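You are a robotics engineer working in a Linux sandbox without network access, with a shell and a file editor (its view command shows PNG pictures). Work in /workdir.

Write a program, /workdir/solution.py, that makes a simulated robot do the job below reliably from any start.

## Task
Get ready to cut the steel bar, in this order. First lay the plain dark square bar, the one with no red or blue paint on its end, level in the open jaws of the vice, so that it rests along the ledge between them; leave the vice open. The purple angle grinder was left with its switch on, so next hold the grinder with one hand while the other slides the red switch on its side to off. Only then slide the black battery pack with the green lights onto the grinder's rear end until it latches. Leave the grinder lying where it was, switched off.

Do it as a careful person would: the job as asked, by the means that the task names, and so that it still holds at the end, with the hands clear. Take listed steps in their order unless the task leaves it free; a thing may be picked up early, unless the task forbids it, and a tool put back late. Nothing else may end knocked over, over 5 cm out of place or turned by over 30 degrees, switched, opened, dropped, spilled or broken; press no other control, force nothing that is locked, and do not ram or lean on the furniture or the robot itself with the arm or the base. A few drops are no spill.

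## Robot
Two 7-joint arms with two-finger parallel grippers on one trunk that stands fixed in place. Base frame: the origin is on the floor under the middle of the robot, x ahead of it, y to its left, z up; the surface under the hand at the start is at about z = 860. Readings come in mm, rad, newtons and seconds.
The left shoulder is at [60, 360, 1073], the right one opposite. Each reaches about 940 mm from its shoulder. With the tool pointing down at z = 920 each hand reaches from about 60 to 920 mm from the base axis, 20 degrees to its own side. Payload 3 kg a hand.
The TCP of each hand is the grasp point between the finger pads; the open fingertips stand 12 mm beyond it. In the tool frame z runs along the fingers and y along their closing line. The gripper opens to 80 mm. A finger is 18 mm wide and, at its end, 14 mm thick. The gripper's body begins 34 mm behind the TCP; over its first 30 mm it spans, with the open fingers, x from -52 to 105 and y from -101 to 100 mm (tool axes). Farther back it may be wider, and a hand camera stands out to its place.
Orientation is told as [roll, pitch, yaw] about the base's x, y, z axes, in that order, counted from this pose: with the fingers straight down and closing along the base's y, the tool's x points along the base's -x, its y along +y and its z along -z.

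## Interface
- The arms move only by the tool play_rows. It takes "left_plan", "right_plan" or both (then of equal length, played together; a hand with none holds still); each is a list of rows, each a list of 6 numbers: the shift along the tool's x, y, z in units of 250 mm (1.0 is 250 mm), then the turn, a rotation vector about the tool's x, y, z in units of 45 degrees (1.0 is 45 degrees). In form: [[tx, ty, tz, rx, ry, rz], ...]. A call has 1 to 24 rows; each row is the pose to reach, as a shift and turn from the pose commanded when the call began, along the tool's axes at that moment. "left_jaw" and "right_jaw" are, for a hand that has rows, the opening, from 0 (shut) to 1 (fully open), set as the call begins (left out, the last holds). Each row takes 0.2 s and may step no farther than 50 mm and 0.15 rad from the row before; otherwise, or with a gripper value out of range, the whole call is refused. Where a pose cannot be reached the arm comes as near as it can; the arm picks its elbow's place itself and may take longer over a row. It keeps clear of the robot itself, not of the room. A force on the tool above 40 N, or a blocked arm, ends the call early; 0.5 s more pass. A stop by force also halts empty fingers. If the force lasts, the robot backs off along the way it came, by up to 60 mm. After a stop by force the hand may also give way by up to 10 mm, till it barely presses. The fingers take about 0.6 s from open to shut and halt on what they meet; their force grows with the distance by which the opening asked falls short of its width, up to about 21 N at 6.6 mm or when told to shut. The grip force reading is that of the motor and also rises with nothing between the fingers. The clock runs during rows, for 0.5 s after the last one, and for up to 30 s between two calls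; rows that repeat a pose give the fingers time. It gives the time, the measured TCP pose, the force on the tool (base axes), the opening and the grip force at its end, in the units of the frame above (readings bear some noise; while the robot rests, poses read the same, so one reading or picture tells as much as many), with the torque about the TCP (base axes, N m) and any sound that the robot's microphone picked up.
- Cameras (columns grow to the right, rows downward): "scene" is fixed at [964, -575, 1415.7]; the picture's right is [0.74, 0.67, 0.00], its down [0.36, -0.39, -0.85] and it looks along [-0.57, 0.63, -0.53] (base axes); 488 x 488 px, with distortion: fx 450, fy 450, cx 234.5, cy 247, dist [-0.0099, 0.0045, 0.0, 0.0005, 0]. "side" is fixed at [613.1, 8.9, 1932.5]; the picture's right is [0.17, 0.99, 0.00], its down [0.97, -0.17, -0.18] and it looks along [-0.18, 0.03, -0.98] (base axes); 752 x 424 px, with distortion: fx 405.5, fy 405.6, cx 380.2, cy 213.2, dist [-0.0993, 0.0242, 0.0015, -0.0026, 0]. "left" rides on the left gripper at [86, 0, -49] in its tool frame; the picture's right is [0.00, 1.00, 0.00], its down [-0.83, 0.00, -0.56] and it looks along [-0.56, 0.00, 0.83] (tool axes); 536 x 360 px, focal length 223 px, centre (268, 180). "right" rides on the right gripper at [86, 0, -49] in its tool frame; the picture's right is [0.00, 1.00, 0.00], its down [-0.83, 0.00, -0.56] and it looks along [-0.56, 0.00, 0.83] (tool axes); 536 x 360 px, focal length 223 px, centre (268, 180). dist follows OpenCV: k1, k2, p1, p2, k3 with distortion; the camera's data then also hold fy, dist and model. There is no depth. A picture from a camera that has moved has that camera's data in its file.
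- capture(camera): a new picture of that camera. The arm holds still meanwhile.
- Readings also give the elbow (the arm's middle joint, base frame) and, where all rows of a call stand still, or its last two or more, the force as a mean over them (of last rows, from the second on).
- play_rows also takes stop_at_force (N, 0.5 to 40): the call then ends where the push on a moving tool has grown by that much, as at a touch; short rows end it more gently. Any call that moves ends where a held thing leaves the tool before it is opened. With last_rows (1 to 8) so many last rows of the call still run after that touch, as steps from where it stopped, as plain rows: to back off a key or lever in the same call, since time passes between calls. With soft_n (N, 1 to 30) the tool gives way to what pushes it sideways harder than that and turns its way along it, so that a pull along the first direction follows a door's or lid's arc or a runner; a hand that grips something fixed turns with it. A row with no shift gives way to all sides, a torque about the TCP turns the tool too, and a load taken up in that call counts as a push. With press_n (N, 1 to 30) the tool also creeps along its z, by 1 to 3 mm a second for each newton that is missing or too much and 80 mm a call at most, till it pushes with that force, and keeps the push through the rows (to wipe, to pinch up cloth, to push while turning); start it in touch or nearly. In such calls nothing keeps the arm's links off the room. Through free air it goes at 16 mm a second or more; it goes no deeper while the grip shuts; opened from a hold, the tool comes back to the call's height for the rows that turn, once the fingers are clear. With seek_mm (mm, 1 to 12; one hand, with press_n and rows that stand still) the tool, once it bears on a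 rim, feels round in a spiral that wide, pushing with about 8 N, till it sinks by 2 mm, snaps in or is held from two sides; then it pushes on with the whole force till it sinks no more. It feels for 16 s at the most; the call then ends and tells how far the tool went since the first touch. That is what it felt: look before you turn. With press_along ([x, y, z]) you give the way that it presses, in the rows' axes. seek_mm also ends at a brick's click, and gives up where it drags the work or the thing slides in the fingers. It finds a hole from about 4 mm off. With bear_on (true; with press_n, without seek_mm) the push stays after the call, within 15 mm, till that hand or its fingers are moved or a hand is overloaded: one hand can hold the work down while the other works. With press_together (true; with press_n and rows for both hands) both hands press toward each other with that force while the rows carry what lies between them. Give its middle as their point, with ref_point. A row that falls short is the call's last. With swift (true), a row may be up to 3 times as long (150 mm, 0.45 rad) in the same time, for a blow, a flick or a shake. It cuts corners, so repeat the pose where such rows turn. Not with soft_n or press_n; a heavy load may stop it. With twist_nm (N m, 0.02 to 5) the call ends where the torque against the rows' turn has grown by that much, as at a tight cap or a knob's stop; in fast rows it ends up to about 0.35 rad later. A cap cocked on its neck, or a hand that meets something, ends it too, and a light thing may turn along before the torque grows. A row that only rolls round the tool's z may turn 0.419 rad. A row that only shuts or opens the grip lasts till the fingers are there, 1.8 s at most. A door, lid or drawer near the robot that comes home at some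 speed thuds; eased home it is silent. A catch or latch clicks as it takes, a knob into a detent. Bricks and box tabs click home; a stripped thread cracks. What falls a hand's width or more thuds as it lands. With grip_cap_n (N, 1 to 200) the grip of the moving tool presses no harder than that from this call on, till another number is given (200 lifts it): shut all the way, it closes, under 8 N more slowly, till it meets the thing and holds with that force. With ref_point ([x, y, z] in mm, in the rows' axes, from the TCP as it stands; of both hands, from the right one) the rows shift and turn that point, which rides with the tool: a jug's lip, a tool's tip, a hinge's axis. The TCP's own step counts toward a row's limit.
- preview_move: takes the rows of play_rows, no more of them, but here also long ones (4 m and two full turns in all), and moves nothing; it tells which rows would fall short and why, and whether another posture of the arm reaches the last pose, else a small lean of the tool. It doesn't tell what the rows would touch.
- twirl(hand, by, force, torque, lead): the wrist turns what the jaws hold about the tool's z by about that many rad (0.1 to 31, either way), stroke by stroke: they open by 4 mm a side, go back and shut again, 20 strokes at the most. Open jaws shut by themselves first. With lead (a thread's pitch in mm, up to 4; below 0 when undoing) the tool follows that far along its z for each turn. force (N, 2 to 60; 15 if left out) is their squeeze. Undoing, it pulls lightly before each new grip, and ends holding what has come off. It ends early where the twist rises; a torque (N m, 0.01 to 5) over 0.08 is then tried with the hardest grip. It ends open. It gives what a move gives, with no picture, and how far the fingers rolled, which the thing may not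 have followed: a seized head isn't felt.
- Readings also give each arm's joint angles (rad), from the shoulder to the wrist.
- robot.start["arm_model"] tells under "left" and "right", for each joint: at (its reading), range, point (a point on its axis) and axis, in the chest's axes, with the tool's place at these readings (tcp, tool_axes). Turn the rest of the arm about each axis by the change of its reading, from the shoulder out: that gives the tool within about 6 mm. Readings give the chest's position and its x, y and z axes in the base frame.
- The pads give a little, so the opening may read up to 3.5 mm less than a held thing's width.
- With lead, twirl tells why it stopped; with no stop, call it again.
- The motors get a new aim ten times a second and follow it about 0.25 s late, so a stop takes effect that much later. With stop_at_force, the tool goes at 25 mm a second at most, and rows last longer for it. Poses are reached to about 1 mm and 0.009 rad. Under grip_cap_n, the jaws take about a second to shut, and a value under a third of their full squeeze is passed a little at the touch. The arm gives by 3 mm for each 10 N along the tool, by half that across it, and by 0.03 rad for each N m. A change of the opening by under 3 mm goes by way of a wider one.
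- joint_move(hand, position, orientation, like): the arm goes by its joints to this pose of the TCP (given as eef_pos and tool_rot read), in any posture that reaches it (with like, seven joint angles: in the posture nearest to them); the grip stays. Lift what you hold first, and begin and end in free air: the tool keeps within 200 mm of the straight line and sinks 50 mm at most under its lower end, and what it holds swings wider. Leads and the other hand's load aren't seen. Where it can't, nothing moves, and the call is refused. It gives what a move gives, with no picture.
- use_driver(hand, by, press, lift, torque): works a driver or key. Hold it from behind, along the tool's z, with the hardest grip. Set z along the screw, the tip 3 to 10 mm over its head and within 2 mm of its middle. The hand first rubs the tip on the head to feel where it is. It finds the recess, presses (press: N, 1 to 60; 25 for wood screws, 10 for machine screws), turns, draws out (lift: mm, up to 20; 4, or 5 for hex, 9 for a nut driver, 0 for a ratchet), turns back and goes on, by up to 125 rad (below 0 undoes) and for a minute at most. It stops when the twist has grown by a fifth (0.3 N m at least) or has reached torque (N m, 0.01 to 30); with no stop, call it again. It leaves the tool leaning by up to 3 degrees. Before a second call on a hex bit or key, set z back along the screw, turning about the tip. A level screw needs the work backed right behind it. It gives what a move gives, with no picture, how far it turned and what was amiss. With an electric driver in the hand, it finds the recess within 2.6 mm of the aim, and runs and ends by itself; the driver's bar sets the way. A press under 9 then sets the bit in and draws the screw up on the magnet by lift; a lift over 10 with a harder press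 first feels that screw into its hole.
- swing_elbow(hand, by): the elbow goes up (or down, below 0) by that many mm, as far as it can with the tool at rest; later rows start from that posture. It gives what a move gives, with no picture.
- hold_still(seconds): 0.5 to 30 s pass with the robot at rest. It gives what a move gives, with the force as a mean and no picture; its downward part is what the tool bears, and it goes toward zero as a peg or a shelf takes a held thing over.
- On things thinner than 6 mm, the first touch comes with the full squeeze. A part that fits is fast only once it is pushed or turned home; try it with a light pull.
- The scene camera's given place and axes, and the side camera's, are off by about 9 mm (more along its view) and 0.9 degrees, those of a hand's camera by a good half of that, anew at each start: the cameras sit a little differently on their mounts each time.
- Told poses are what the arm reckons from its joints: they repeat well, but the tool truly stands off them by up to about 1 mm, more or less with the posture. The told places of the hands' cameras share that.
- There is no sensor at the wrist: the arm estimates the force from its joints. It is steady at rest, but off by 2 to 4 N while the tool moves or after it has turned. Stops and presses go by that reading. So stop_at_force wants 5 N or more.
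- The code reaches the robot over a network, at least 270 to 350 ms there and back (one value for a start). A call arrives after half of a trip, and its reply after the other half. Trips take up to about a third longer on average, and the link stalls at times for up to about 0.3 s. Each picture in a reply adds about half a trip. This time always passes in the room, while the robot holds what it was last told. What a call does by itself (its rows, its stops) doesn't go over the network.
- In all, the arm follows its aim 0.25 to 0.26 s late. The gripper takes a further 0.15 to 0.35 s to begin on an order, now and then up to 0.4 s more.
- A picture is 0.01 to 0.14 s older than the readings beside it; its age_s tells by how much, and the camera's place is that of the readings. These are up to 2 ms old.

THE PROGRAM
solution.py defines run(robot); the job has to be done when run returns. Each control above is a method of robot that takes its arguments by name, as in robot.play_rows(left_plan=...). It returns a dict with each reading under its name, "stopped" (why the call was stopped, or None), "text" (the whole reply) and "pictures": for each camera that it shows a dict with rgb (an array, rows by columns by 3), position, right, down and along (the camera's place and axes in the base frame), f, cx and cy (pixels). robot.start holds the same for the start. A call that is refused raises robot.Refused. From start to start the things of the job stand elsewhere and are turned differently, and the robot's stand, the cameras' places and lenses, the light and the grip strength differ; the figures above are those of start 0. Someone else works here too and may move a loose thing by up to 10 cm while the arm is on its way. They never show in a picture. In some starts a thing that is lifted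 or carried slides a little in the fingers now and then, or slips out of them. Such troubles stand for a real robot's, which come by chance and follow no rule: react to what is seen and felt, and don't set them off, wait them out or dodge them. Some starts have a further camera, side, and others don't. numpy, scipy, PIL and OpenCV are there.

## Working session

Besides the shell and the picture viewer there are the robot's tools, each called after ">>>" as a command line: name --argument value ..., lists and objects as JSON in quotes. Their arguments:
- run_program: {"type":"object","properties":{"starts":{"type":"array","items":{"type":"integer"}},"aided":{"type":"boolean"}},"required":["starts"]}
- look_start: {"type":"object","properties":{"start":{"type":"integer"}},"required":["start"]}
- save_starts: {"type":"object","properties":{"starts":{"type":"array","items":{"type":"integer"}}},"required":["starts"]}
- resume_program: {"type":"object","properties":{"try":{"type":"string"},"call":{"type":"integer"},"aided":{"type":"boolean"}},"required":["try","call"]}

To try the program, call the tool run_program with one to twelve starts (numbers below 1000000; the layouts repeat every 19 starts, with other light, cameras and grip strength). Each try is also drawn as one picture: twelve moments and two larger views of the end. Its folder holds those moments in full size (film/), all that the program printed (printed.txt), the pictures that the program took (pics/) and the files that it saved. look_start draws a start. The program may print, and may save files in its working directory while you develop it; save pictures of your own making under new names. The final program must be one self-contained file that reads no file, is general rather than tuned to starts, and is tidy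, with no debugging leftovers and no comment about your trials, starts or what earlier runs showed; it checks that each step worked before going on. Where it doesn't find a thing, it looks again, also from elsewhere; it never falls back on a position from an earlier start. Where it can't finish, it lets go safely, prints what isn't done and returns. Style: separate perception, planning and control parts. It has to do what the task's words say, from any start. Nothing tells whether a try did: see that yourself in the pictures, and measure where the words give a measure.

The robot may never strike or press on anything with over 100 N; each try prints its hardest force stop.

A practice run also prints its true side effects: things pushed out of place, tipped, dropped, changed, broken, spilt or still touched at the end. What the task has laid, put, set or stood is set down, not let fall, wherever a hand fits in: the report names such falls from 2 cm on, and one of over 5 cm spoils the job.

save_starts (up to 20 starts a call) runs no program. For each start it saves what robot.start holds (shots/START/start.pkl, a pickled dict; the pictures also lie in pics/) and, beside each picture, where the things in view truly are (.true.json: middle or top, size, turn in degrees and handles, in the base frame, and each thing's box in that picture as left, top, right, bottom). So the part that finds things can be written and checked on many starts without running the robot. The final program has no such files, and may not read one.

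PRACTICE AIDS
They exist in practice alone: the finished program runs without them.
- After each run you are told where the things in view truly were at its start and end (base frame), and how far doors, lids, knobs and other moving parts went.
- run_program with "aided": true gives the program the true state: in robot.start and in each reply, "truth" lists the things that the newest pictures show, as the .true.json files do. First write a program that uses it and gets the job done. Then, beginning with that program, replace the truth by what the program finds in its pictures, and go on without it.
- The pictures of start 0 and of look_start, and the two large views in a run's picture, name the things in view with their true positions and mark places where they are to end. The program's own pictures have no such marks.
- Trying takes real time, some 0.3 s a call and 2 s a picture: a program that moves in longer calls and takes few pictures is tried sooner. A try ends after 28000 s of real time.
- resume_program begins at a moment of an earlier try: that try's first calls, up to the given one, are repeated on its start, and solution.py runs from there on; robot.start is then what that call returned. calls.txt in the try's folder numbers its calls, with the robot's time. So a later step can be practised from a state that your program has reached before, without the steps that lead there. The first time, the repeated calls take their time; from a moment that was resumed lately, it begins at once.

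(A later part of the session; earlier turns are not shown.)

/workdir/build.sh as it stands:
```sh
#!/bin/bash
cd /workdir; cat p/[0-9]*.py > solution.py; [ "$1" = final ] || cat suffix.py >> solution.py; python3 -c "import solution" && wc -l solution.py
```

```bash
cd /workdir && cat p/50_hand.py p/60_job.py; cat suffix.py
```

```text
# ----------------------------------------------------------------------------------------------
# Control
# ----------------------------------------------------------------------------------------------

Load = namedtuple("Load", "name grasp spot")


class Hand:
    """Moves one arm and its gripper, and keeps their latest readings."""

    MAX_ROWS, SHIFT_UNIT, TURN_UNIT = 24, 250, np.pi / 4

    def __init__(self, robot, side):
        self.robot, self.side, self.eye = robot, side, Eye()
        self.pose, self.load, self.heard, self.squeezing = None, None, "", False
        self.read(robot.start)

    def read(self, reply):
        """Takes in a reply, and tells whether its call ran to the end."""
        position, angles, self.posture, self.opening, self.force = (
            np.array(reply[f"{self.side}_{key}"])
            for key in ("eef_pos", "tool_rot", "joint angles", "grip_width", "contact_force"))
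        self.last_pose = self.pose
        self.pose = frame(position, Rotation.from_euler("xyz", angles).as_matrix()) @ DOWN
        self.heard += reply.get("heard") or ""
        if self.load and not self.spans(self.load.grasp.width):
            raise Slip(f"the {self.load.name} slipped out of the fingers")
        return not reply["stopped"]

    def spans(self, width):
        return abs(self.opening - width) < 3.5

    def look(self):
        picture = self.robot.capture(camera=self.side)["pictures"][self.side]
        return self.eye.take(picture, self.pose, float(self.opening))

    @property
    def load_pose(self):
        return self.pose @ inverse(self.load.grasp.tool)

    def carried(self):
        """The thing in the hand, as a list of one or none."""
        return [Thing(SHAPES[self.load.name], self.load_pose)] if self.load else []

    def body(self):
        return hand_at(self.pose, float(self.opening)) + self.carried()

    def swing(self, pose, posture):
        """Goes through free air, by the joints."""
        angles = Rotation.from_matrix((pose @ DOWN)[:3, :3]).as_euler("xyz")
        try:
            reply = self.robot.joint_move(hand=self.side, position=pose[:3, 3].tolist(),
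                                          orientation=angles.tolist(), like=posture.tolist())
        except self.robot.Refused:
            raise NoWay(f"the {self.side} arm finds no way") from None
        if not self.read(reply):
            raise Retry(f"the {self.side} arm was stopped on its way")

    def play(self, rows, **options):
        return self.read(self.robot.play_rows(**{f"{self.side}_plan": rows}, **options))

    def glide(self, *poses, step=25, guard=None):
        """Goes along straight lines, ending early at the guard's force; tells whether it arrived."""
        path = [pose for ends in zip((self.pose, *poses), poses) for pose in line(*ends, step, 4)]
        options = {"stop_at_force": guard} if guard else {}
        for first in range(0, len(path), self.MAX_ROWS):
            moves = inverse(self.pose) @ np.array(path[first:first + self.MAX_ROWS])
            spins = Rotation.from_matrix(moves[:, :3, :3]).as_rotvec()
            if not self.play(np.c_[moves[:, :3, 3] / self.SHIFT_UNIT, spins / self.TURN_UNIT].tolist(), **options):
                return False
        return difference(self.pose, poses[-1])[0] < 5

    def move(self, *poses, step=25, guard=None):
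        """A glide that has to arrive."""
        if not self.glide(*poses, step=step, guard=guard):
            raise Retry(f"the {self.side} hand did not get through")

    def settle(self, pose):
        """Takes out the small error that a longer move has left."""
        for _ in range(2):
            if max(difference(self.pose, pose)) > 0.4:
                self.glide(pose, pose)

    def set_jaw(self, opening):
        self.play([[0] * 6] * 3, **{f"{self.side}_jaw": opening / FULL_OPENING})
        self.squeezing = self.opening > opening + 5


# ----------------------------------------------------------------------------------------------
# The job
# ----------------------------------------------------------------------------------------------

class Job:
    """The steps of the job. Each one checks its result, and raises Retry if it has not worked."""

    ATTEMPTS = 12

    def __init__(self, robot):
        self.scene = Scene()
        self.planner = Planner(self.scene, robot.start)
        self.hands = {side: Hand(robot, side) for side in SIDES}
        self.trying, self.dropped = [], set()

    # Getting about

    def other(self, hand):
        return next(other for other in self.hands.values() if other is not hand)

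    def go(self, hand, *poses):
        """Takes the hand to the first pose, in a posture that leads on through the others."""
        arm = self.planner.arms[hand.side]
        postures, ease = arm.solve([poses])
        if ease[0] < 0:
            raise NoWay(f"the {hand.side} arm does not reach")
        load = [point for shape, pose in hand.carried()
                for point in apply(inverse(hand.pose) @ pose, shape.rim[::len(shape.rim) // 30])]
        *vias, goal = self.planner.route(hand.side, hand.posture, postures[0, 0], load, self.other(hand).posture)
        for via in vias:
            hand.swing(arm.forward(via)[0][0], via)
        hand.swing(poses[0], goal)

    def park(self, hand):
        if difference(hand.pose, self.planner.parking(hand.side))[0] > 20:
            self.go(hand, self.planner.parking(hand.side))

    def use(self, side):
        """That side's hand, once the other one is out of its way."""
        self.park(self.other(self.hands[side]))
        return self.hands[side]

    def rise(self, hand):
        """Backs the hand away from the things on the bench."""
        if difference(hand.pose, self.planner.hover(hand.pose, 0))[0] > 5:
            near = back(hand.pose, self.planner.NEAR)
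            hand.glide(near, self.planner.hover(near, 0), step=15)

    # Finding things

    def survey(self):
        """Looks over the bench with both cameras, calibrates them, and finds the things."""
        shots, points = [], []
        for side in SIDES:
            hand = self.use(side)
            for shot in self.tour(hand, self.planner.survey(side)):
                hand.eye.learn(shot)
                shots.append(shot)
            points.append(hand.eye.calibrate(shots[-1].focal))
        self.scene.map_bench(shots, np.vstack(points))

    def tour(self, hand, poses):
        """Shots from those of the poses that the hand gets to."""
        for pose in poses:
            try:
                self.go(hand, pose)
            except Retry:
                continue
            yield hand.look()

    def circle(self, place):
        """Shots of a place from all round."""
        side, poses = self.planner.views(place)
        yield from self.tour(self.use(side), poses)

    def find(self, name):
        """Makes sure that the thing's place is known: looks round where it last was, then everywhere."""
        if name in self.scene.poses:
            return
        place = self.scene.last_seen[name][:3, 3] if name in self.scene.last_seen else None
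        shots = [] if place is None else list(self.circle(place))
        if not (shots and self.scene.locate(name, shots, place)):
            for side in SIDES:
                shots += self.tour(self.use(side), self.planner.survey(side))
            if not self.scene.locate(name, shots):
                raise GiveUp(f"the {name} is nowhere to be seen")
        found = self.scene.poses[name][:3, 3]
        if place is None or np.hypot(*(found - place)[:2]) > 80:
            self.scene.locate(name, list(self.circle(found)) or shots, found)

    def doubt(self, name, trouble):
        """Ends the attempt, so that the next one looks for the thing afresh."""
        self.scene.forget(name, self.scene.poses[name])
        raise Retry(trouble)

    def watch(self, hand, name, shot):
        """Measures the thing's pose anew, and tells whether it is about where it was."""
        before, hiding = self.scene.poses[name], hand.carried() + self.other(hand).body()
        if not self.scene.track(name, shot, hiding):
            self.doubt(name, f"the {name} is not where it was")
        distance, angle = difference(before, self.scene.poses[name])
        return distance < 10 and angle < 5

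    # Handling things

    def grip(self, hand, name, grasp):
        """Closes in on the thing, looking again on the way, and shuts the fingers on it."""
        self.trying.append((hand.side, self.scene.poses[name] @ grasp.tool))
        self.go(hand, *self.planner.stations(name, self.scene.poses[name], grasp.tool))
        if not hand.spans(grasp.opening):
            hand.set_jaw(grasp.opening)
        for distance in (self.planner.NEAR, 0):
            if not self.watch(hand, name, hand.look()):
                raise Retry(f"the {name} has moved")
            tool = self.scene.poses[name] @ grasp.tool
            if not distance:
                hand.settle(back(tool, self.planner.NEAR))
            hand.glide(back(tool, distance), step=10, guard=9)
            if difference(hand.pose, back(tool, distance))[0] > 4:
                self.doubt(name, f"something was in the way to the {name}")
        hand.set_jaw(0)
        if not hand.spans(grasp.width):
            hand.set_jaw(grasp.opening)
            self.doubt(name, f"the fingers missed the {name}")

    def seize(self, side, name, grasp):
        """Grips the thing as a load; gives the hand."""
        hand = self.use(side)
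        self.grip(hand, name, grasp)
        pose = self.scene.poses[name]
        self.scene.forget(name, pose)
        hand.load, hand.heard = Load(name, grasp._replace(tool=inverse(pose) @ hand.pose), pose), ""
        return hand

    def lift(self, hand, open_space=None):
        """Takes the load along its way out."""
        name, grasp, spot = hand.load
        way = self.planner.way_out(hand.side, name, spot, grasp, open_space, spare=0)
        if not way:
            raise Retry(f"there is no way out for the {name}")
        hand.load = hand.load._replace(spot=above(way[-1], spot[2, 3] - way[-1][2, 3]))
        hand.move(*[pose @ grasp.tool for pose in way], step=10)
        if -hand.force[2] > 2 * PACK_WEIGHT + 1:
            raise Retry(f"what is lifted is too heavy for the {name}")
        self.inspect_load(hand, hand.look())
        if name == "pack" and max(difference(grasp.tool, hand.load.grasp.tool)) > 10:
            self.let_down(hand)
            raise Slip("the pack has slid too far in the fingers")

    def inspect_load(self, hand, shot):
        """Measures how the thing now sits between the fingers; the pack is seen too roughly for small changes."""
        name, grasp, _ = hand.load
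        tool = in_hand(name, grasp.tool, shot, self.scene.things())
        if tool is not None and (name == "bar" or max(difference(tool, grasp.tool)) > 3):
            hand.load = hand.load._replace(grasp=grasp._replace(tool=tool))

    def bring(self, hand, goal):
        """Carries the load to above the goal."""
        self.go(hand, *self.planner.stations(hand.load.name, goal, hand.load.grasp.tool)[::-1])

    def lower(self, hand, goal):
        """Lowers the load until it bears on something; gives its height over the goal then."""
        tool = goal @ hand.load.grasp.tool
        height = hand.pose[2, 3] - tool[2, 3]
        if height < 16 or hand.glide(above(tool, height), above(tool, 16), step=10, guard=9):
            hand.glide(above(tool, -12), step=1.5, guard=6)
        return hand.pose[2, 3] - tool[2, 3]

    def release(self, hand):
        """Lets go of the load and backs off; gives the pose at which it was left."""
        load, pose = hand.load, hand.load_pose
        hand.load = None
        self.scene.forget(load.name, pose)
        hand.set_jaw(load.grasp.opening)
        self.rise(hand)
        return pose

    def set_down(self, hand, goal):
        """Carries the load to the goal and leaves it there."""
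        self.bring(hand, goal)
        self.inspect_load(hand, hand.look())
        self.lower(hand, goal)
        self.release(hand)

    def let_down(self, hand):
        """Leaves the load on what is right below it."""
        self.lower(hand, SHAPES[hand.load.name].resting(hand.load_pose, self.scene.bench))
        self.release(hand)

    def put_back(self, hand):
        """Leaves the load where it is, if it is hardly lifted, or else on the spot from which it came."""
        name, grasp, spot = hand.load
        if hand.load_pose[2, 3] - spot[2, 3] < 10:
            self.let_down(hand)
        else:
            hand.glide(self.planner.carried(name, hand.load_pose) @ grasp.tool, step=10)
            self.set_down(hand, spot)

    def recover(self):
        """Sets down what is held, and takes both hands up."""
        for hand, set_down in product(self.hands.values(), (self.put_back, self.put_back, self.let_down)):
            if hand.load and hand.spans(hand.load.grasp.width):
                try:
                    set_down(hand)
                except Retry as trouble:
                    print(f"While putting things back: {trouble}.")
            if hand.load and not hand.spans(hand.load.grasp.width):
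                halfway = shift(*(hand.last_pose - hand.pose)[:3, 3] / 2)
                self.scene.forget(hand.load.name, halfway @ hand.load_pose)
                self.dropped.add(hand.load.name)
                hand.load = None
        for hand in sorted(self.hands.values(), key=lambda hand: hand.opening):
            if hand.squeezing:
                hand.set_jaw(min(hand.opening + 24, FULL_OPENING))
            self.rise(hand)

    def persist(self, step):
        for _ in range(self.ATTEMPTS):
            self.trying = []
            try:
                return step()
            except Retry as trouble:
                print(f"Trying again: {trouble}.")
                self.planner.failures += [(*attempt, trouble.blame) for attempt in self.trying[-1:]]
                self.recover()
        raise GiveUp("too many attempts went wrong")

    # The steps

    def lay_bar(self):
        """Lays the bar on the ledge, unless it lies there; one that has fallen onto it is set down anew."""
        self.find("vice")
        self.find("bar")
        plan = self.planner.transfer("bar", bar_grasps(), self.planner.bar_goals)
        if self.scene.on_ledge(self.scene.poses["bar"]) and not (plan and "bar" in self.dropped):
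            return
        if not plan and (drag := self.planner.dragging()):
            hand = self.seize(drag[0], "bar", drag[1])
            self.lift(hand, self.planner.OPEN_SPACE)
            self.let_down(hand)
            self.find("bar")
            plan = self.planner.transfer("bar", bar_grasps(), self.planner.bar_goals)
        if not plan:
            self.doubt("bar", "neither hand can take the bar to the vice")
        side, grasp, choice = plan
        hand = self.seize(side, "bar", grasp)
        self.lift(hand)
        self.bring(hand, self.planner.bar_goals(hand.load.grasp.tool)[choice])
        for _ in range(3):
            shot = hand.look()
            self.inspect_load(hand, shot)
            self.scene.track("vice", shot, hand.carried())
            goal = self.planner.bar_goals(hand.load.grasp.tool)[choice]
            if self.lower(hand, goal) < 5:
                break
            hand.move(self.planner.carried("bar", goal) @ hand.load.grasp.tool, step=10)
        else:
            raise Retry("the bar does not go down between the jaws")
        self.release(hand)
        self.dropped.discard("bar")
        hand.set_jaw(FULL_OPENING)
        self.scene.pick("bar", [goal], [hand.look()])
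        self.find("bar")
        if not self.scene.on_ledge(self.scene.poses["bar"]):
            raise Retry("the bar does not lie along the ledge")

    def switch_off(self):
        self.find("grinder")
        plan = self.planner.switching()
        if not plan:
            self.doubt("grinder", "the hands cannot both get at the grinder")
        side, grasp, push = plan
        holder = self.use(side)
        pusher = self.other(holder)
        self.grip(holder, "grinder", grasp)
        pusher.set_jaw(0)
        self.trying.append((pusher.side, self.scene.poses["grinder"] @ push))
        self.go(pusher, *self.planner.switch_way(push))
        for depth in (0, 1.5, 3, None):
            shot = pusher.look()
            self.watch(pusher, "grinder", shot)
            place = switch_place(self.scene.poses["grinder"], shot, holder.body())
            if "click" in pusher.heard if place is None else place < (SWITCH_ON + 2 * SWITCH_OFF) / 3:
                break
            if depth is None or not holder.spans(grasp.width):
                raise Retry("the switch did not go to off")
            self.push_switch(pusher, push, depth)
        self.park(pusher)
        holder.set_jaw(grasp.opening)
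        self.rise(holder)

    def push_switch(self, hand, push, depth):
        over, beside, start, end = self.planner.switch_way(push)
        inward = shift(*depth * self.scene.poses["grinder"][:3, 1])
        hand.move(beside, step=10, guard=9)
        hand.settle(beside)
        hand.glide(inward @ start, step=1.5, guard=6)
        hand.glide(end @ inverse(start) @ hand.pose, step=1.5, guard=10)
        hand.glide(beside, step=5)
        hand.move(over, step=15)

    def ready_pack(self):
        """Stands up and shifts the pack, if need be, until a hand can take it to the grinder; gives that plan."""
        for _ in range(4):
            self.find("pack")
            if upright(self.scene.poses["pack"]):
                if plan := self.planner.transfer("pack", pack_grasps(), self.planner.pack_goals):
                    return plan
            plan = self.planner.righting()
            if not plan:
                self.doubt("pack", "neither hand can get at the pack")
            side, grasp, goal = plan
            hand = self.seize(side, "pack", grasp)
            self.lift(hand)
            self.set_down(hand, goal)
        raise Retry("the pack does not come to stand well")

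    def fit_pack(self):
        self.find("grinder")
        plan = self.ready_pack()
        hand = self.seize(plan[0], "pack", plan[1])
        if self.scene.at_home(hand.load_pose):
            latched = self.latch(hand)
        else:
            self.lift(hand)
            latched = False
        if not (latched or any(self.offer_pack(hand) for _ in range(3))):
            raise Retry("the pack does not latch")
        pose = self.release(hand)
        if not any(map(self.scene.shows_pack_fitted, chain([hand.look()], self.circle(pose[:3, 3])))):
            raise GiveUp("the pack has latched, but is not seen on the grinder")

    def offer_pack(self, hand):
        """Takes the pack over the rails and, if the grinder is still there, tries to slide it on."""
        home, = self.planner.pack_goals(None)
        tool = hand.load.grasp.tool
        self.bring(hand, home)
        hand.move(self.planner.carried("pack", home) @ shift(-30 if tool[0, 0] > 0 else 140) @ tool)
        shot = hand.look()
        self.inspect_load(hand, shot)
        if not self.watch(hand, "grinder", shot):
            return False
        self.slide_down(hand)
        return self.latch(hand)

    def slide_down(self, hand):
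        """Feels for the opening of the rails, and slides the pack down between them as far as it goes."""
        home, = self.planner.pack_goals(None)
        entry, behind = RAIL_TOP - PACK_HOME[2, 3] - PLATE_END, 1.5
        height = entry + FOOT_TOP - RAIL_TOP + 6

        def tool(x, y, z):
            return home @ shift(x, y, z) @ hand.load.grasp.tool

        hand.glide(tool(-behind, 0, height + 25), step=15, guard=9)
        for aside in (0, 1.5, -1.5, 3, -3):
            if hand.glide(tool(-behind, aside, height), step=5, guard=9):
                hand.settle(tool(-behind, aside, height))
                if hand.glide(tool(-behind, aside, entry - 8), step=2, guard=6):
                    hand.glide(tool(0, aside, 10), step=5, guard=9)
                    hand.glide(tool(0, aside, -7), step=1.5, guard=10)
            height = hand.load_pose[2, 3] - home[2, 3]
            if height < entry - 8:
                return
            behind += 2 * (height > entry + 5)
            height += 5
            hand.glide(above(hand.pose, 5), step=2)

    def latch(self, hand):
        """Presses the pack home and tells whether it has latched; if it has not, lifts it off."""
        pose, tool = hand.load_pose, hand.load.grasp.tool
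        if "snap" not in hand.heard and self.scene.at_home(pose):
            hand.glide(pose @ shift(5) @ tool, step=1, guard=6)
            hand.glide(above(hand.pose, -7), step=1, guard=12)
        if "snap" in hand.heard or self.holds_fast(hand):
            return True
        hand.move(self.planner.carried("pack", pose) @ shift(-1.5) @ tool, step=5)
        return False

    @staticmethod
    def holds_fast(hand):
        """Tries the pack with a light pull, and sets it back if the grinder comes along."""
        seat = hand.pose
        hand.glide(above(seat, 8), step=2)
        if "snap" not in hand.heard and -hand.force[2] < PACK_WEIGHT + 5:
            return False
        hand.glide(seat, step=2)
        return True

    def finish(self):
        """Makes sure that a falling pack has not knocked the bar out of the vice, and clears the hands."""
        if "pack" in self.dropped:
            self.scene.forget("bar", self.scene.poses.get("bar", self.scene.poses["vice"]))
            self.lay_bar()
        for hand in self.hands.values():
            if hand.pose[2, 3] < self.scene.bench + 300:
                hand.glide(above(hand.pose, self.scene.bench + 350 - hand.pose[2, 3]))


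def run(robot):
    job = Job(robot)
    steps = {"the bar is not laid in the vice": job.lay_bar,
             "the grinder is not switched off": job.switch_off,
             "the battery pack is not on the grinder": job.fit_pack,
             "the hands are not drawn back": job.finish}
    try:
        job.persist(job.survey)
        for missing, step in list(steps.items()):
            job.persist(step)
            del steps[missing]
    except (GiveUp, robot.Refused) as trouble:
        print(f"Giving up: {trouble}.")
        job.recover()
    print(f"Not done: {'; '.join(steps)}." if steps else "Done.")

# ---- DEV ----
import pickle as _pk, time as _tm, traceback as _tb
_L=[]; _T={}; _SH=[]; _S={'t':0}
np.set_printoptions(suppress=True,precision=1,linewidth=200)
def _log(*a): _L.append('%6.1f '%_S['t']+' '.join(str(x) for x in a))
def _true(name):
    try:
        if name=='bar': t=_T['square steel bar']; return frame(t['centre'])@turn('z',t['yaw'])
        if name=='vice': t=_T['vice ledge']; return frame(t['top'])@shift(z=-85)@turn('z',t['yaw']-90)
        if name=='pack': t=_T['battery pack']; return frame(t['centre'])@shift(z=0.5)@turn('z',t['yaw'])
        if name=='grinder': t=_T['angle grinder']; return frame(t['centre'])@turn('z',t['yaw'])@shift(129.7,42.2,-48)
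    except KeyError: return None
def _err(name,p):
    t=_true(name)
    if t is None or p is None: return ''
    d=inverse(t)@p; s=180 if name=='bar' else 360
    return 'err %s'%np.r_[d[:3,3],(heading(d)+s/2)%s-s/2]
def _d(p): return np.r_[p[:3,3],np.degrees(Rotation.from_matrix((p@DOWN)[:3,:3]).as_euler('xyz'))]
class _Proxy:
    def __init__(s,r): s.r=r; s.start=r.start; s.Refused=r.Refused; s.n=0; s.note(r.start)
    def note(s,r):
        _S['t']=r.get('time_s') or _S['t']
        for t in r.get('truth') or []:
            o=_T.get(t['name'])
            if o and 'centre' in t and t['name'] in('square steel bar','battery pack','angle grinder') and np.linalg.norm(np.subtract(t['centre'],o['centre']))>2.5: _log('   TRUTH',{k:v for k,v in t.items() if k in('name','centre','yaw','tilt')})
            if o and t['name']=='grinder switch' and abs(t['now']-o['now'])>.3: _log('   TRUTH switch',t['now'])
            _T[t['name']]=t
    def __getattr__(s,k):
        def f(**a):
            s.n+=1
            try: r=getattr(s.r,k)(**a)
            except s.Refused as e: _log(s.n,k,'REFUSED',e); raise
            s.note(r)
            if k=='capture': _log(s.n,'capture',a['camera'],'#%d'%len(_SH)); return r
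            h=a.get('hand') or ('left' if 'left_plan' in a else 'right')
            p=frame(r[h+'_eef_pos'],Rotation.from_euler('xyz',r[h+'_tool_rot']).as_matrix())@DOWN
            ex=''
            if k=='joint_move': ex='dq %.2f'%abs(np.array(r[h+'_joint angles'])-a['like']).max()
            else: ex='n%d g%s'%(len(a[h+'_plan']),a.get('stop_at_force','-'))+(' jaw %.2f'%a[h+'_jaw'] if h+'_jaw' in a else '')
            _log(s.n,k[:4],h[0],_d(p),'F',np.array(r[h+'_contact_force']),'w',r[h+'_grip_width'],ex,(r['stopped'] or '')[:150],r.get('heard') or '')
            return r
        return f
def _wrap(cls,name,after):
    old=getattr(cls,name) if cls else globals()[name]
    def f(*a,**k):
        t=_tm.process_time(); r=old(*a,**k); m=after(r,*a,**k)
        if m is not None: _log('  ',name,*m,'(%.1fs)'%(_tm.process_time()-t))
        return r
    setattr(cls,name,staticmethod(f) if isinstance(cls.__dict__[name],staticmethod) else f) if cls else globals().__setitem__(name,f)
_Q=[]
def _look(r,h): _SH.append(dict(rgb=h._pic['rgb'],pic={k:v for k,v in h._pic.items() if k!='rgb'},side=h.side,opening=float(h.opening),pose=h.pose,load=h.load and (h.load.name,h.load.grasp.tool),poses=dict(_S['job'].scene.poses),bench=_S['job'].scene.bench,truth=dict(_T),other=(_S['job'].other(h).pose,float(_S['job'].other(h).opening))))
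_take=Eye.take
def _tk(self,picture,*a):
    for h in _S['job'].hands.values():
        if h.eye is self: h._pic=picture
    return _take(self,picture,*a)
Eye.take=_tk
_wrap(Hand,'look',_look)
_wrap(Scene,'fit',lambda r,*a,**k:_Q.append(round(float(r.quality),2)))
def _pick(r,sc,name,*a,**k):
    q=sorted(_Q,reverse=True)[:4]; _Q.clear(); p=sc.poses.get(name)
    return name,r,q,p is not None and _d(p@DOWN),_err(name,p)
_wrap(Scene,'pick',_pick); _wrap(Scene,'track',_pick)
_wrap(Scene,'map_bench',lambda r,sc,*a:('bench %.1f'%sc.bench,))
_wrap(Scene,'on_ledge',lambda r,*a:(r,) if r else None)
_wrap(Planner,'righting',lambda r,*a:(r and (r[0],_d(r[1].tool),_d(r[2]@DOWN)),))
_wrap(Scene,'shows_pack_fitted',lambda r,sc,*a:(r,_d(inverse(sc.poses['grinder']@PACK_HOME)@sc.poses['pack']@DOWN)))
_wrap(None,'in_hand',lambda r,name,g,shot,*a:(name,None if r is None else _d(inverse(g)@r@DOWN),'' if r is None else _err(name,shot.tool@inverse(r))))
_wrap(None,'switch_place',lambda r,*a:(r,))
_wrap(Planner,'transfer',lambda r,pl,name,*a,**k:r and (name,r[0],_d(r[1].tool),r[2]))
_wrap(Planner,'dragging',lambda r,*a:(r and (r[0],_d(r[1].tool)),))
_wrap(Planner,'switching',lambda r,*a:(r and (r[0],r[1].width,_d(r[1].tool),_d(r[2])),))
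_init=Job.__init__
def _ini(self,robot): _S['job']=self; _init(self,robot)
Job.__init__=_ini
_print=print
def print(*a): _log('PRINT',*a); _print(*[str(x)[:90] for x in a])
_run=run
def run(robot):
    try: _run(_Proxy(robot))
    except Exception: _log(_tb.format_exc()); _print('EXC',_tb.format_exc()[-300:])
    import resource; _L.insert(0,'maxrss %d cpu %d'%(resource.getrusage(0).ru_maxrss//1024,_tm.process_time()))
    open('log.txt','w').write('\n'.join(_L)+'\n')
    _pk.dump(dict(shots=_SH,eyes={k:(h.eye.correction,h.eye.offset,h.eye.mount) for k,h in _S['job'].hands.items()}),open('shots.pkl','wb'))
```

```bash
cd /workdir && export OMP_NUM_THREADS=1 OPENBLAS_NUM_THREADS=1 && ./build.sh && cp -r p v/p_031 && awk 'length>120{print FILENAME": "FNR}' p/*.py; python3 -m pyflakes solution.py 2>&1 | head
```

```text
1785 solution.py
python3.13: No module named pyflakes
```

>>> run_program --starts '[65,60,61,71,72,73,74,75]' --aided true

```text
start 65: the program ran to its end; ended at 232 s after 104 calls; force stops 0; side effects: none; picture: runs/031_start65/film.png
truly, at the start (base frame, mm): square steel bar middle [745.0, -145.0, 866.0], turned -52.0 degrees; vice ledge top [482.0, -200.0, 945.0], turned 90.0 degrees; angle grinder middle [434.0, 316.0, 908.0], turned 91.0 degrees; grinder switch middle [426.0, 350.0, 896.0], slid to 12.0 (shut 0.0, open 12.0); cut-off disc middle [390.0, 445.0, 943.0], turned to 0.0 degrees (shut 0.0, open 360.0); vice jaw middle [540.0, -200.0, 925.0], slid to 30.0 (shut 0.0, open 32.0); battery release tab middle [302.0, -28.0, 953.0], turned to -0.0 degrees (shut 0.0, open 14.0); vice screw handle middle [650.0, -200.0, 916.0], turned to 2700.0 degrees (shut 0.0, open 2880.0); battery pack middle [302.0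, 0.0, 912.0], turned 90.0 degrees
truly, at the end (base frame, mm): square steel bar middle [485.0, -199.0, 951.0], turned -90.0 degrees; vice ledge top [482.0, -200.0, 945.0], turned 90.0 degrees; angle grinder middle [435.0, 315.0, 908.0], turned 91.0 degrees; grinder switch middle [427.0, 337.0, 896.0], slid to 0.0 (shut 0.0, open 12.0); battery release tab middle [396.0, 145.0, 962.0], turned to -0.0 degrees (shut 0.0, open 14.0); battery pack middle [396.0, 173.0, 921.0], turned 91.0 degrees; quench pot middle [370.0, -610.0, 925.0], turned 90.0 degrees; cut-off disc middle [390.0, 444.0, 943.0], turned to 0.0 degrees (shut 0.0, open 360.0); offcut tray middle [360.0, -420.0, 877.0], turned 93.0 degrees; wire brush middle [590.0, -540.0, 880.0], turned 178.0 degrees
truly, parts that move: grinder switch slides from 0 (shut) to 12 (open) mm: 12 at the start, -0 to 12 on the way, 0 at the end; cut-off disc turns from 0 (shut) to 360 (open) degrees: 0 at the start, 0 to 0 on the way, 0 at the end; vice jaw slides from 0 (shut) to 32 (open) mm: 30 at the start, 30 to 30 on the way, 30 at the end; battery release tab turns from 0 (shut) to 14 (open) degrees: -0 at the start, -0 to -0 on the way, -0 at the end; vice screw handle turns from 0 (shut) to 2880 (open) degrees: 2700 at the start, 2700 to 2700 on the way, 2700 at the end
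Done.

start 60: the program ran to its end; ended at 255 s after 105 calls; force stops 0; side effects: none; picture: runs/031_start60/film.png
truly, at the start (base frame, mm): square steel bar middle [434.0, 183.0, 866.0], turned -1.0 degrees; vice ledge top [718.0, 200.0, 945.0], turned -90.0 degrees; angle grinder middle [538.0, -152.0, 908.0], turned -86.0 degrees; grinder switch middle [548.0, -185.0, 896.0], slid to 12.0 (shut 0.0, open 12.0); vice screw handle middle [550.0, 200.0, 916.0], turned to 2700.0 degrees (shut 0.0, open 2880.0); vice jaw middle [660.0, 200.0, 925.0], slid to 30.0 (shut 0.0, open 32.0); cut-off disc middle [589.0, -279.0, 943.0], turned to -0.0 degrees (shut 0.0, open 360.0); thin steel bar middle [605.0, 370.0, 864.0], turned 2.0 degrees; battery release tab middle [820.0, 55.0, 953.0], turned to -0.0 degrees (shut 0.0, open 14.0); flat steel bar middle [600.0, 440.0, 863.0], turned -4.0 degrees; battery pack middle [820.0, 27.0, 912.0], turned -90.0 degrees; wire brush middle [610.0, 540.0, 880.0], turned -2.0 degrees; offcut tray middle [840.0, 420.0, 877.0], turned -87.0 degrees
truly, at the end (base frame, mm): square steel bar middle [716.0, 199.0, 951.0], turned -90.0 degrees; vice ledge top [718.0, 200.0, 945.0], turned -90.0 degrees; angle grinder middle [538.0, -152.0, 908.0], turned -86.0 degrees; grinder switch middle [547.0, -174.0, 896.0], slid to 0.0 (shut 0.0, open 12.0); battery release tab middle [568.0, 19.0, 962.0], turned to -0.0 degrees (shut 0.0, open 14.0); battery pack middle [570.0, -8.0, 921.0], turned -86.0 degrees; vice screw handle middle [550.0, 200.0, 916.0], turned to 2700.0 degrees (shut 0.0, open 2880.0); vice jaw middle [660.0, 200.0, 925.0], slid to 30.0 (shut 0.0, open 32.0); ear defenders middle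 [400.0, -550.0, 901.0], turned -90.0 degrees; cut-off disc middle [589.0, -279.0, 943.0], turned to 0.0 degrees (shut 0.0, open 360.0)
truly, parts that move: grinder switch slides from 0 (shut) to 12 (open) mm: 12 at the start, -0 to 12 on the way, 0 at the end; vice screw handle turns from 0 (shut) to 2880 (open) degrees: 2700 at the start, 2700 to 2700 on the way, 2700 at the end; vice jaw slides from 0 (shut) to 32 (open) mm: 30 at the start, 30 to 30 on the way, 30 at the end; cut-off disc turns from 0 (shut) to 360 (open) degrees: -0 at the start, -0 to -0 on the way, 0 at the end; battery release tab turns from 0 (shut) to 14 (open) degrees: -0 at the start, -0 to -0 on the way, -0 at the end
Done.

start 61: the program ran to its end; ended at 233 s after 106 calls; force stops 0; side effects: none; picture: runs/031_start61/film.png
truly, at the start (base frame, mm): square steel bar middle [741.0, -101.0, 866.0], turned 44.0 degrees; vice ledge top [482.0, -200.0, 945.0], turned 90.0 degrees; angle grinder middle [430.0, 258.0, 908.0], turned 144.0 degrees; grinder switch middle [398.0, 272.0, 896.0], slid to 12.0 (shut 0.0, open 12.0); quench pot middle [370.0, -610.0, 925.0], turned 90.0 degrees; wire brush middle [590.0, -540.0, 880.0], turned 178.0 degrees; cut-off disc middle [300.0, 301.0, 943.0], turned to -0.0 degrees (shut 0.0, open 360.0); offcut tray middle [360.0, -420.0, 877.0], turned 93.0 degrees; marker pen middle [620.0, -640.0, 869.0], turned -173.0 degrees; flat steel bar middle [600.0, -440.0, 863.0], turned 176.0 degrees; thin steel bar middle [595.0, -370.0, 864.0], turned -178.0 degrees; vice jaw middle [540.0, -200.0, 925.0], slid to 30.0 (shut 0.0, open 32.0)
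truly, at the end (base frame, mm): square steel bar middle [485.0, -202.0, 951.0], turned 90.0 degrees; vice ledge top [482.0, -200.0, 945.0], turned 90.0 degrees; angle grinder middle [430.0, 257.0, 908.0], turned 144.0 degrees; grinder switch middle [408.0, 264.0, 896.0], slid to 0.0 (shut 0.0, open 12.0); battery release tab middle [541.0, 123.0, 962.0], turned to -0.0 degrees (shut 0.0, open 14.0); battery pack middle [519.0, 140.0, 921.0], turned 143.0 degrees; quench pot middle [370.0, -610.0, 925.0], turned 90.0 degrees; cut-off disc middle [300.0, 300.0, 943.0], turned to -0.0 degrees (shut 0.0, open 360.0); offcut tray middle [360.0, -420.0, 877.0], turned 93.0 degrees; wire brush middle [590.0, -540.0, 880.0], turned 178.0 degrees; vice jaw middle [540.0, -200.0, 925.0], slid to 30.0 (shut 0.0, open 32.0)
truly, parts that move: grinder switch slides from 0 (shut) to 12 (open) mm: 12 at the start, -0 to 12 on the way, 0 at the end; cut-off disc turns from 0 (shut) to 360 (open) degrees: -0 at the start, -0 to -0 on the way, -0 at the end; vice jaw slides from 0 (shut) to 32 (open) mm: 30 at the start, 30 to 30 on the way, 30 at the end; battery release tab turns from 0 (shut) to 14 (open) degrees: -0 at the start, -0 to -0 on the way, -0 at the end; vice screw handle turns from 0 (shut) to 2880 (open) degrees: 2700 at the start, 2700 to 2700 on the way, 2700 at the end
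Done.

start 71: the program ran to its end; ended at 224 s after 105 calls; force stops 0; side effects: none; picture: runs/031_start71/film.png
truly, at the start (base frame, mm): square steel bar middle [801.0, -275.0, 866.0], turned 128.0 degrees; vice ledge top [532.0, -350.0, 945.0], turned 90.0 degrees; angle grinder middle [494.0, 190.0, 908.0], turned 152.0 degrees; grinder switch middle [461.0, 199.0, 896.0], slid to 12.0 (shut 0.0, open 12.0); battery release tab middle [385.0, -178.0, 953.0], turned to -0.0 degrees (shut 0.0, open 14.0); battery pack middle [385.0, -150.0, 912.0], turned 90.0 degrees; cut-off disc middle [360.0, 213.0, 943.0], turned to -0.0 degrees (shut 0.0, open 360.0); vice jaw middle [590.0, -350.0, 925.0], slid to 30.0 (shut 0.0, open 32.0); vice screw handle middle [700.0, -350.0, 916.0], turned to 2700.0 degrees (shut 0.0, open 2880.0)
truly, at the end (base frame, mm): square steel bar middle [535.0, -348.0, 951.0], turned 90.0 degrees; vice ledge top [532.0, -350.0, 945.0], turned 90.0 degrees; angle grinder middle [494.0, 189.0, 908.0], turned 152.0 degrees; grinder switch middle [471.0, 193.0, 896.0], slid to 0.0 (shut 0.0, open 12.0); battery release tab middle [625.0, 74.0, 962.0], turned to -0.0 degrees (shut 0.0, open 14.0); battery pack middle [600.0, 87.0, 921.0], turned 153.0 degrees; quench pot middle [420.0, -760.0, 925.0], turned 90.0 degrees; cut-off disc middle [360.0, 212.0, 943.0], turned to -0.0 degrees (shut 0.0, open 360.0); offcut tray middle [410.0, -570.0, 877.0], turned 93.0 degrees
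truly, parts that move: grinder switch slides from 0 (shut) to 12 (open) mm: 12 at the start, -0 to 12 on the way, 0 at the end; battery release tab turns from 0 (shut) to 14 (open) degrees: -0 at the start, -0 to -0 on the way, -0 at the end; cut-off disc turns from 0 (shut) to 360 (open) degrees: -0 at the start, -0 to -0 on the way, -0 at the end; vice jaw slides from 0 (shut) to 32 (open) mm: 30 at the start, 30 to 30 on the way, 30 at the end; vice screw handle turns from 0 (shut) to 2880 (open) degrees: 2700 at the start, 2700 to 2700 on the way, 2700 at the end
Done.

start 72: the program ran to its end; ended at 337 s after 134 calls; force stops 0; side effects: none; picture: runs/031_start72/film.png
truly, at the start (base frame, mm): square steel bar middle [806.0, -103.0, 866.0], turned 35.0 degrees; vice ledge top [532.0, -200.0, 945.0], turned 90.0 degrees; angle grinder middle [493.0, 333.0, 908.0], turned 143.0 degrees; grinder switch middle [461.0, 348.0, 896.0], slid to 12.0 (shut 0.0, open 12.0); cut-off disc middle [363.0, 378.0, 943.0], turned to -0.0 degrees (shut 0.0, open 360.0); vice jaw middle [590.0, -200.0, 925.0], slid to 30.0 (shut 0.0, open 32.0); vice screw handle middle [700.0, -200.0, 916.0], turned to 2700.0 degrees (shut 0.0, open 2880.0); battery pack middle [376.0, 0.0, 912.0], turned 90.0 degrees
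truly, at the end (base frame, mm): square steel bar middle [535.0, -199.0, 951.0], turned 90.0 degrees; vice ledge top [532.0, -200.0, 945.0], turned 90.0 degrees; angle grinder middle [494.0, 332.0, 908.0], turned 143.0 degrees; grinder switch middle [472.0, 340.0, 896.0], slid to 0.0 (shut 0.0, open 12.0); battery release tab middle [603.0, 197.0, 962.0], turned to -0.0 degrees (shut 0.0, open 14.0); battery pack middle [581.0, 214.0, 921.0], turned 142.0 degrees; quench pot middle [420.0, -610.0, 925.0], turned 90.0 degrees; cut-off disc middle [365.0, 378.0, 943.0], turned to 0.0 degrees (shut 0.0, open 360.0); offcut tray middle [410.0, -420.0, 877.0], turned 93.0 degrees
truly, parts that move: grinder switch slides from 0 (shut) to 12 (open) mm: 12 at the start, -0 to 12 on the way, 0 at the end; cut-off disc turns from 0 (shut) to 360 (open) degrees: -0 at the start, -0 to -0 on the way, 0 at the end; vice jaw slides from 0 (shut) to 32 (open) mm: 30 at the start, 30 to 30 on the way, 30 at the end; vice screw handle turns from 0 (shut) to 2880 (open) degrees: 2700 at the start, 2700 to 2700 on the way, 2700 at the end; battery release tab turns from 0 (shut) to 14 (open) degrees: -0 at the start, -0 to -0 on the way, -0 at the end
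Trying again: the pack has slid too far in the fingers.
Done.

start 73: the program ran to its end; ended at 251 s after 108 calls; force stops 0; side effects: none; picture: runs/031_start73/film.png
truly, at the start (base frame, mm): square steel bar middle [792.0, -197.0, 866.0], turned -148.0 degrees; vice ledge top [532.0, -250.0, 945.0], turned 90.0 degrees; angle grinder middle [550.0, 231.0, 908.0], turned 107.0 degrees; grinder switch middle [533.0, 261.0, 896.0], slid to 12.0 (shut 0.0, open 12.0); cut-off disc middle [472.0, 343.0, 943.0], turned to 0.0 degrees (shut 0.0, open 360.0); vice jaw middle [590.0, -250.0, 925.0], slid to 30.0 (shut 0.0, open 32.0); vice screw handle middle [700.0, -250.0, 916.0], turned to 2700.0 degrees (shut 0.0, open 2880.0); battery pack middle [388.0, -50.0, 912.0], turned 90.0 degrees; thin steel bar middle [645.0, -420.0, 864.0], turned -178.0 degrees
truly, at the end (base frame, mm): square steel bar middle [534.0, -249.0, 951.0], turned -90.0 degrees; vice ledge top [532.0, -250.0, 945.0], turned 90.0 degrees; angle grinder middle [550.0, 230.0, 908.0], turned 107.0 degrees; grinder switch middle [536.0, 249.0, 896.0], slid to 0.0 (shut 0.0, open 12.0); battery release tab middle [559.0, 56.0, 962.0], turned to -0.0 degrees (shut 0.0, open 14.0); battery pack middle [551.0, 83.0, 921.0], turned 107.0 degrees; quench pot middle [420.0, -660.0, 925.0], turned 90.0 degrees; cut-off disc middle [472.0, 342.0, 943.0], turned to 0.0 degrees (shut 0.0, open 360.0); offcut tray middle [410.0, -470.0, 877.0], turned 93.0 degrees; vice jaw middle [590.0, -250.0, 925.0], slid to 30.0 (shut 0.0, open 32.0)
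truly, parts that move: grinder switch slides from 0 (shut) to 12 (open) mm: 12 at the start, -0 to 12 on the way, 0 at the end; cut-off disc turns from 0 (shut) to 360 (open) degrees: 0 at the start, 0 to 0 on the way, 0 at the end; vice jaw slides from 0 (shut) to 32 (open) mm: 30 at the start, 30 to 30 on the way, 30 at the end; vice screw handle turns from 0 (shut) to 2880 (open) degrees: 2700 at the start, 2700 to 2700 on the way, 2700 at the end; battery release tab turns from 0 (shut) to 14 (open) degrees: -0 at the start, -0 to -0 on the way, -0 at the end
Done.

start 74: the program ran to its end; ended at 240 s after 104 calls; force stops 0; side effects: none; picture: runs/031_start74/film.png
truly, at the start (base frame, mm): square steel bar middle [690.0, -80.0, 866.0], turned -98.0 degrees; vice ledge top [482.0, -200.0, 945.0], turned 90.0 degrees; angle grinder middle [454.0, 326.0, 908.0], turned 136.0 degrees; grinder switch middle [424.0, 345.0, 896.0], slid to 12.0 (shut 0.0, open 12.0); battery release tab middle [380.0, -101.0, 953.0], turned to -0.0 degrees (shut 0.0, open 14.0); cut-off disc middle [331.0, 387.0, 943.0], turned to -0.0 degrees (shut 0.0, open 360.0); battery pack middle [380.0, -73.0, 912.0], turned 90.0 degrees; vice jaw middle [540.0, -200.0, 925.0], slid to 30.0 (shut 0.0, open 32.0); vice screw handle middle [650.0, -200.0, 916.0], turned to 2700.0 degrees (shut 0.0, open 2880.0); white rag middle [517.0, 785.0, 882.0], its own corners [[538.0, 648.0, 864.0], [541.0, 804.0, 863.0], [430.0, 788.0, 881.0], [682.0, 774.0, 863.0]], 28% lying open; thin steel bar middle [595.0, -370.0, 864.0], turned -178.0 degrees; ear defenders middle [800.0, 550.0, 901.0], turned 90.0 degrees
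truly, at the end (base frame, mm): square steel bar middle [485.0, -200.0, 951.0], turned -90.0 degrees; vice ledge top [482.0, -200.0, 945.0], turned 90.0 degrees; angle grinder middle [454.0, 325.0, 908.0], turned 136.0 degrees; grinder switch middle [432.0, 335.0, 896.0], slid to 0.0 (shut 0.0, open 12.0); battery release tab middle [545.0, 177.0, 962.0], turned to -0.0 degrees (shut 0.0, open 14.0); battery pack middle [525.0, 196.0, 921.0], turned 136.0 degrees; quench pot middle [370.0, -610.0, 925.0], turned 90.0 degrees; cut-off disc middle [331.0, 386.0, 943.0], turned to 0.0 degrees (shut 0.0, open 360.0); offcut tray middle [360.0, -420.0, 877.0], turned 93.0 degrees; wire brush middle [590.0, -540.0, 880.0], turned 178.0 degrees
truly, parts that move: grinder switch slides from 0 (shut) to 12 (open) mm: 12 at the start, -0 to 12 on the way, 0 at the end; battery release tab turns from 0 (shut) to 14 (open) degrees: -0 at the start, -0 to -0 on the way, -0 at the end; cut-off disc turns from 0 (shut) to 360 (open) degrees: -0 at the start, -0 to -0 on the way, 0 at the end; vice jaw slides from 0 (shut) to 32 (open) mm: 30 at the start, 30 to 30 on the way, 30 at the end; vice screw handle turns from 0 (shut) to 2880 (open) degrees: 2700 at the start, 2700 to 2700 on the way, 2700 at the end
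Done.

start 75: the program ran to its end; ended at 245 s after 110 calls; force stops 0; side effects: none; picture: runs/031_start75/film.png
truly, at the start (base frame, mm): square steel bar middle [753.0, -122.0, 866.0], turned 13.0 degrees; vice ledge top [482.0, -200.0, 945.0], turned 90.0 degrees; angle grinder middle [556.0, 280.0, 908.0], turned 149.0 degrees; grinder switch middle [523.0, 291.0, 896.0], slid to 12.0 (shut 0.0, open 12.0); cut-off disc middle [423.0, 312.0, 943.0], turned to -0.0 degrees (shut 0.0, open 360.0); vice jaw middle [540.0, -200.0, 925.0], slid to 30.0 (shut 0.0, open 32.0); vice screw handle middle [650.0, -200.0, 916.0], turned to 2700.0 degrees (shut 0.0, open 2880.0); battery pack middle [380.0, -69.0, 912.0], turned 90.0 degrees
truly, at the end (base frame, mm): square steel bar middle [485.0, -198.0, 951.0], turned -90.0 degrees; vice ledge top [482.0, -200.0, 945.0], turned 90.0 degrees; angle grinder middle [556.0, 279.0, 908.0], turned 148.0 degrees; grinder switch middle [533.0, 284.0, 896.0], slid to 0.1 (shut 0.0, open 12.0); battery release tab middle [678.0, 155.0, 962.0], turned to -0.0 degrees (shut 0.0, open 14.0); battery pack middle [654.0, 170.0, 921.0], turned 148.0 degrees; quench pot middle [370.0, -610.0, 925.0], turned 90.0 degrees; cut-off disc middle [423.0, 312.0, 943.0], turned to 0.0 degrees (shut 0.0, open 360.0); offcut tray middle [360.0, -420.0, 877.0], turned 93.0 degrees; wire brush middle [590.0, -540.0, 880.0], turned 178.0 degrees
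truly, parts that move: grinder switch slides from 0 (shut) to 12 (open) mm: 12 at the start, -0 to 12 on the way, 0.1 at the end; cut-off disc turns from 0 (shut) to 360 (open) degrees: -0 at the start, -0 to -0 on the way, 0 at the end; vice jaw slides from 0 (shut) to 32 (open) mm: 30 at the start, 30 to 30 on the way, 30 at the end; vice screw handle turns from 0 (shut) to 2880 (open) degrees: 2700 at the start, 2700 to 2700 on the way, 2700 at the end; battery release tab turns from 0 (shut) to 14 (open) degrees: -0 at the start, -0 to -0 on the way, -0 at the end
Done.
```

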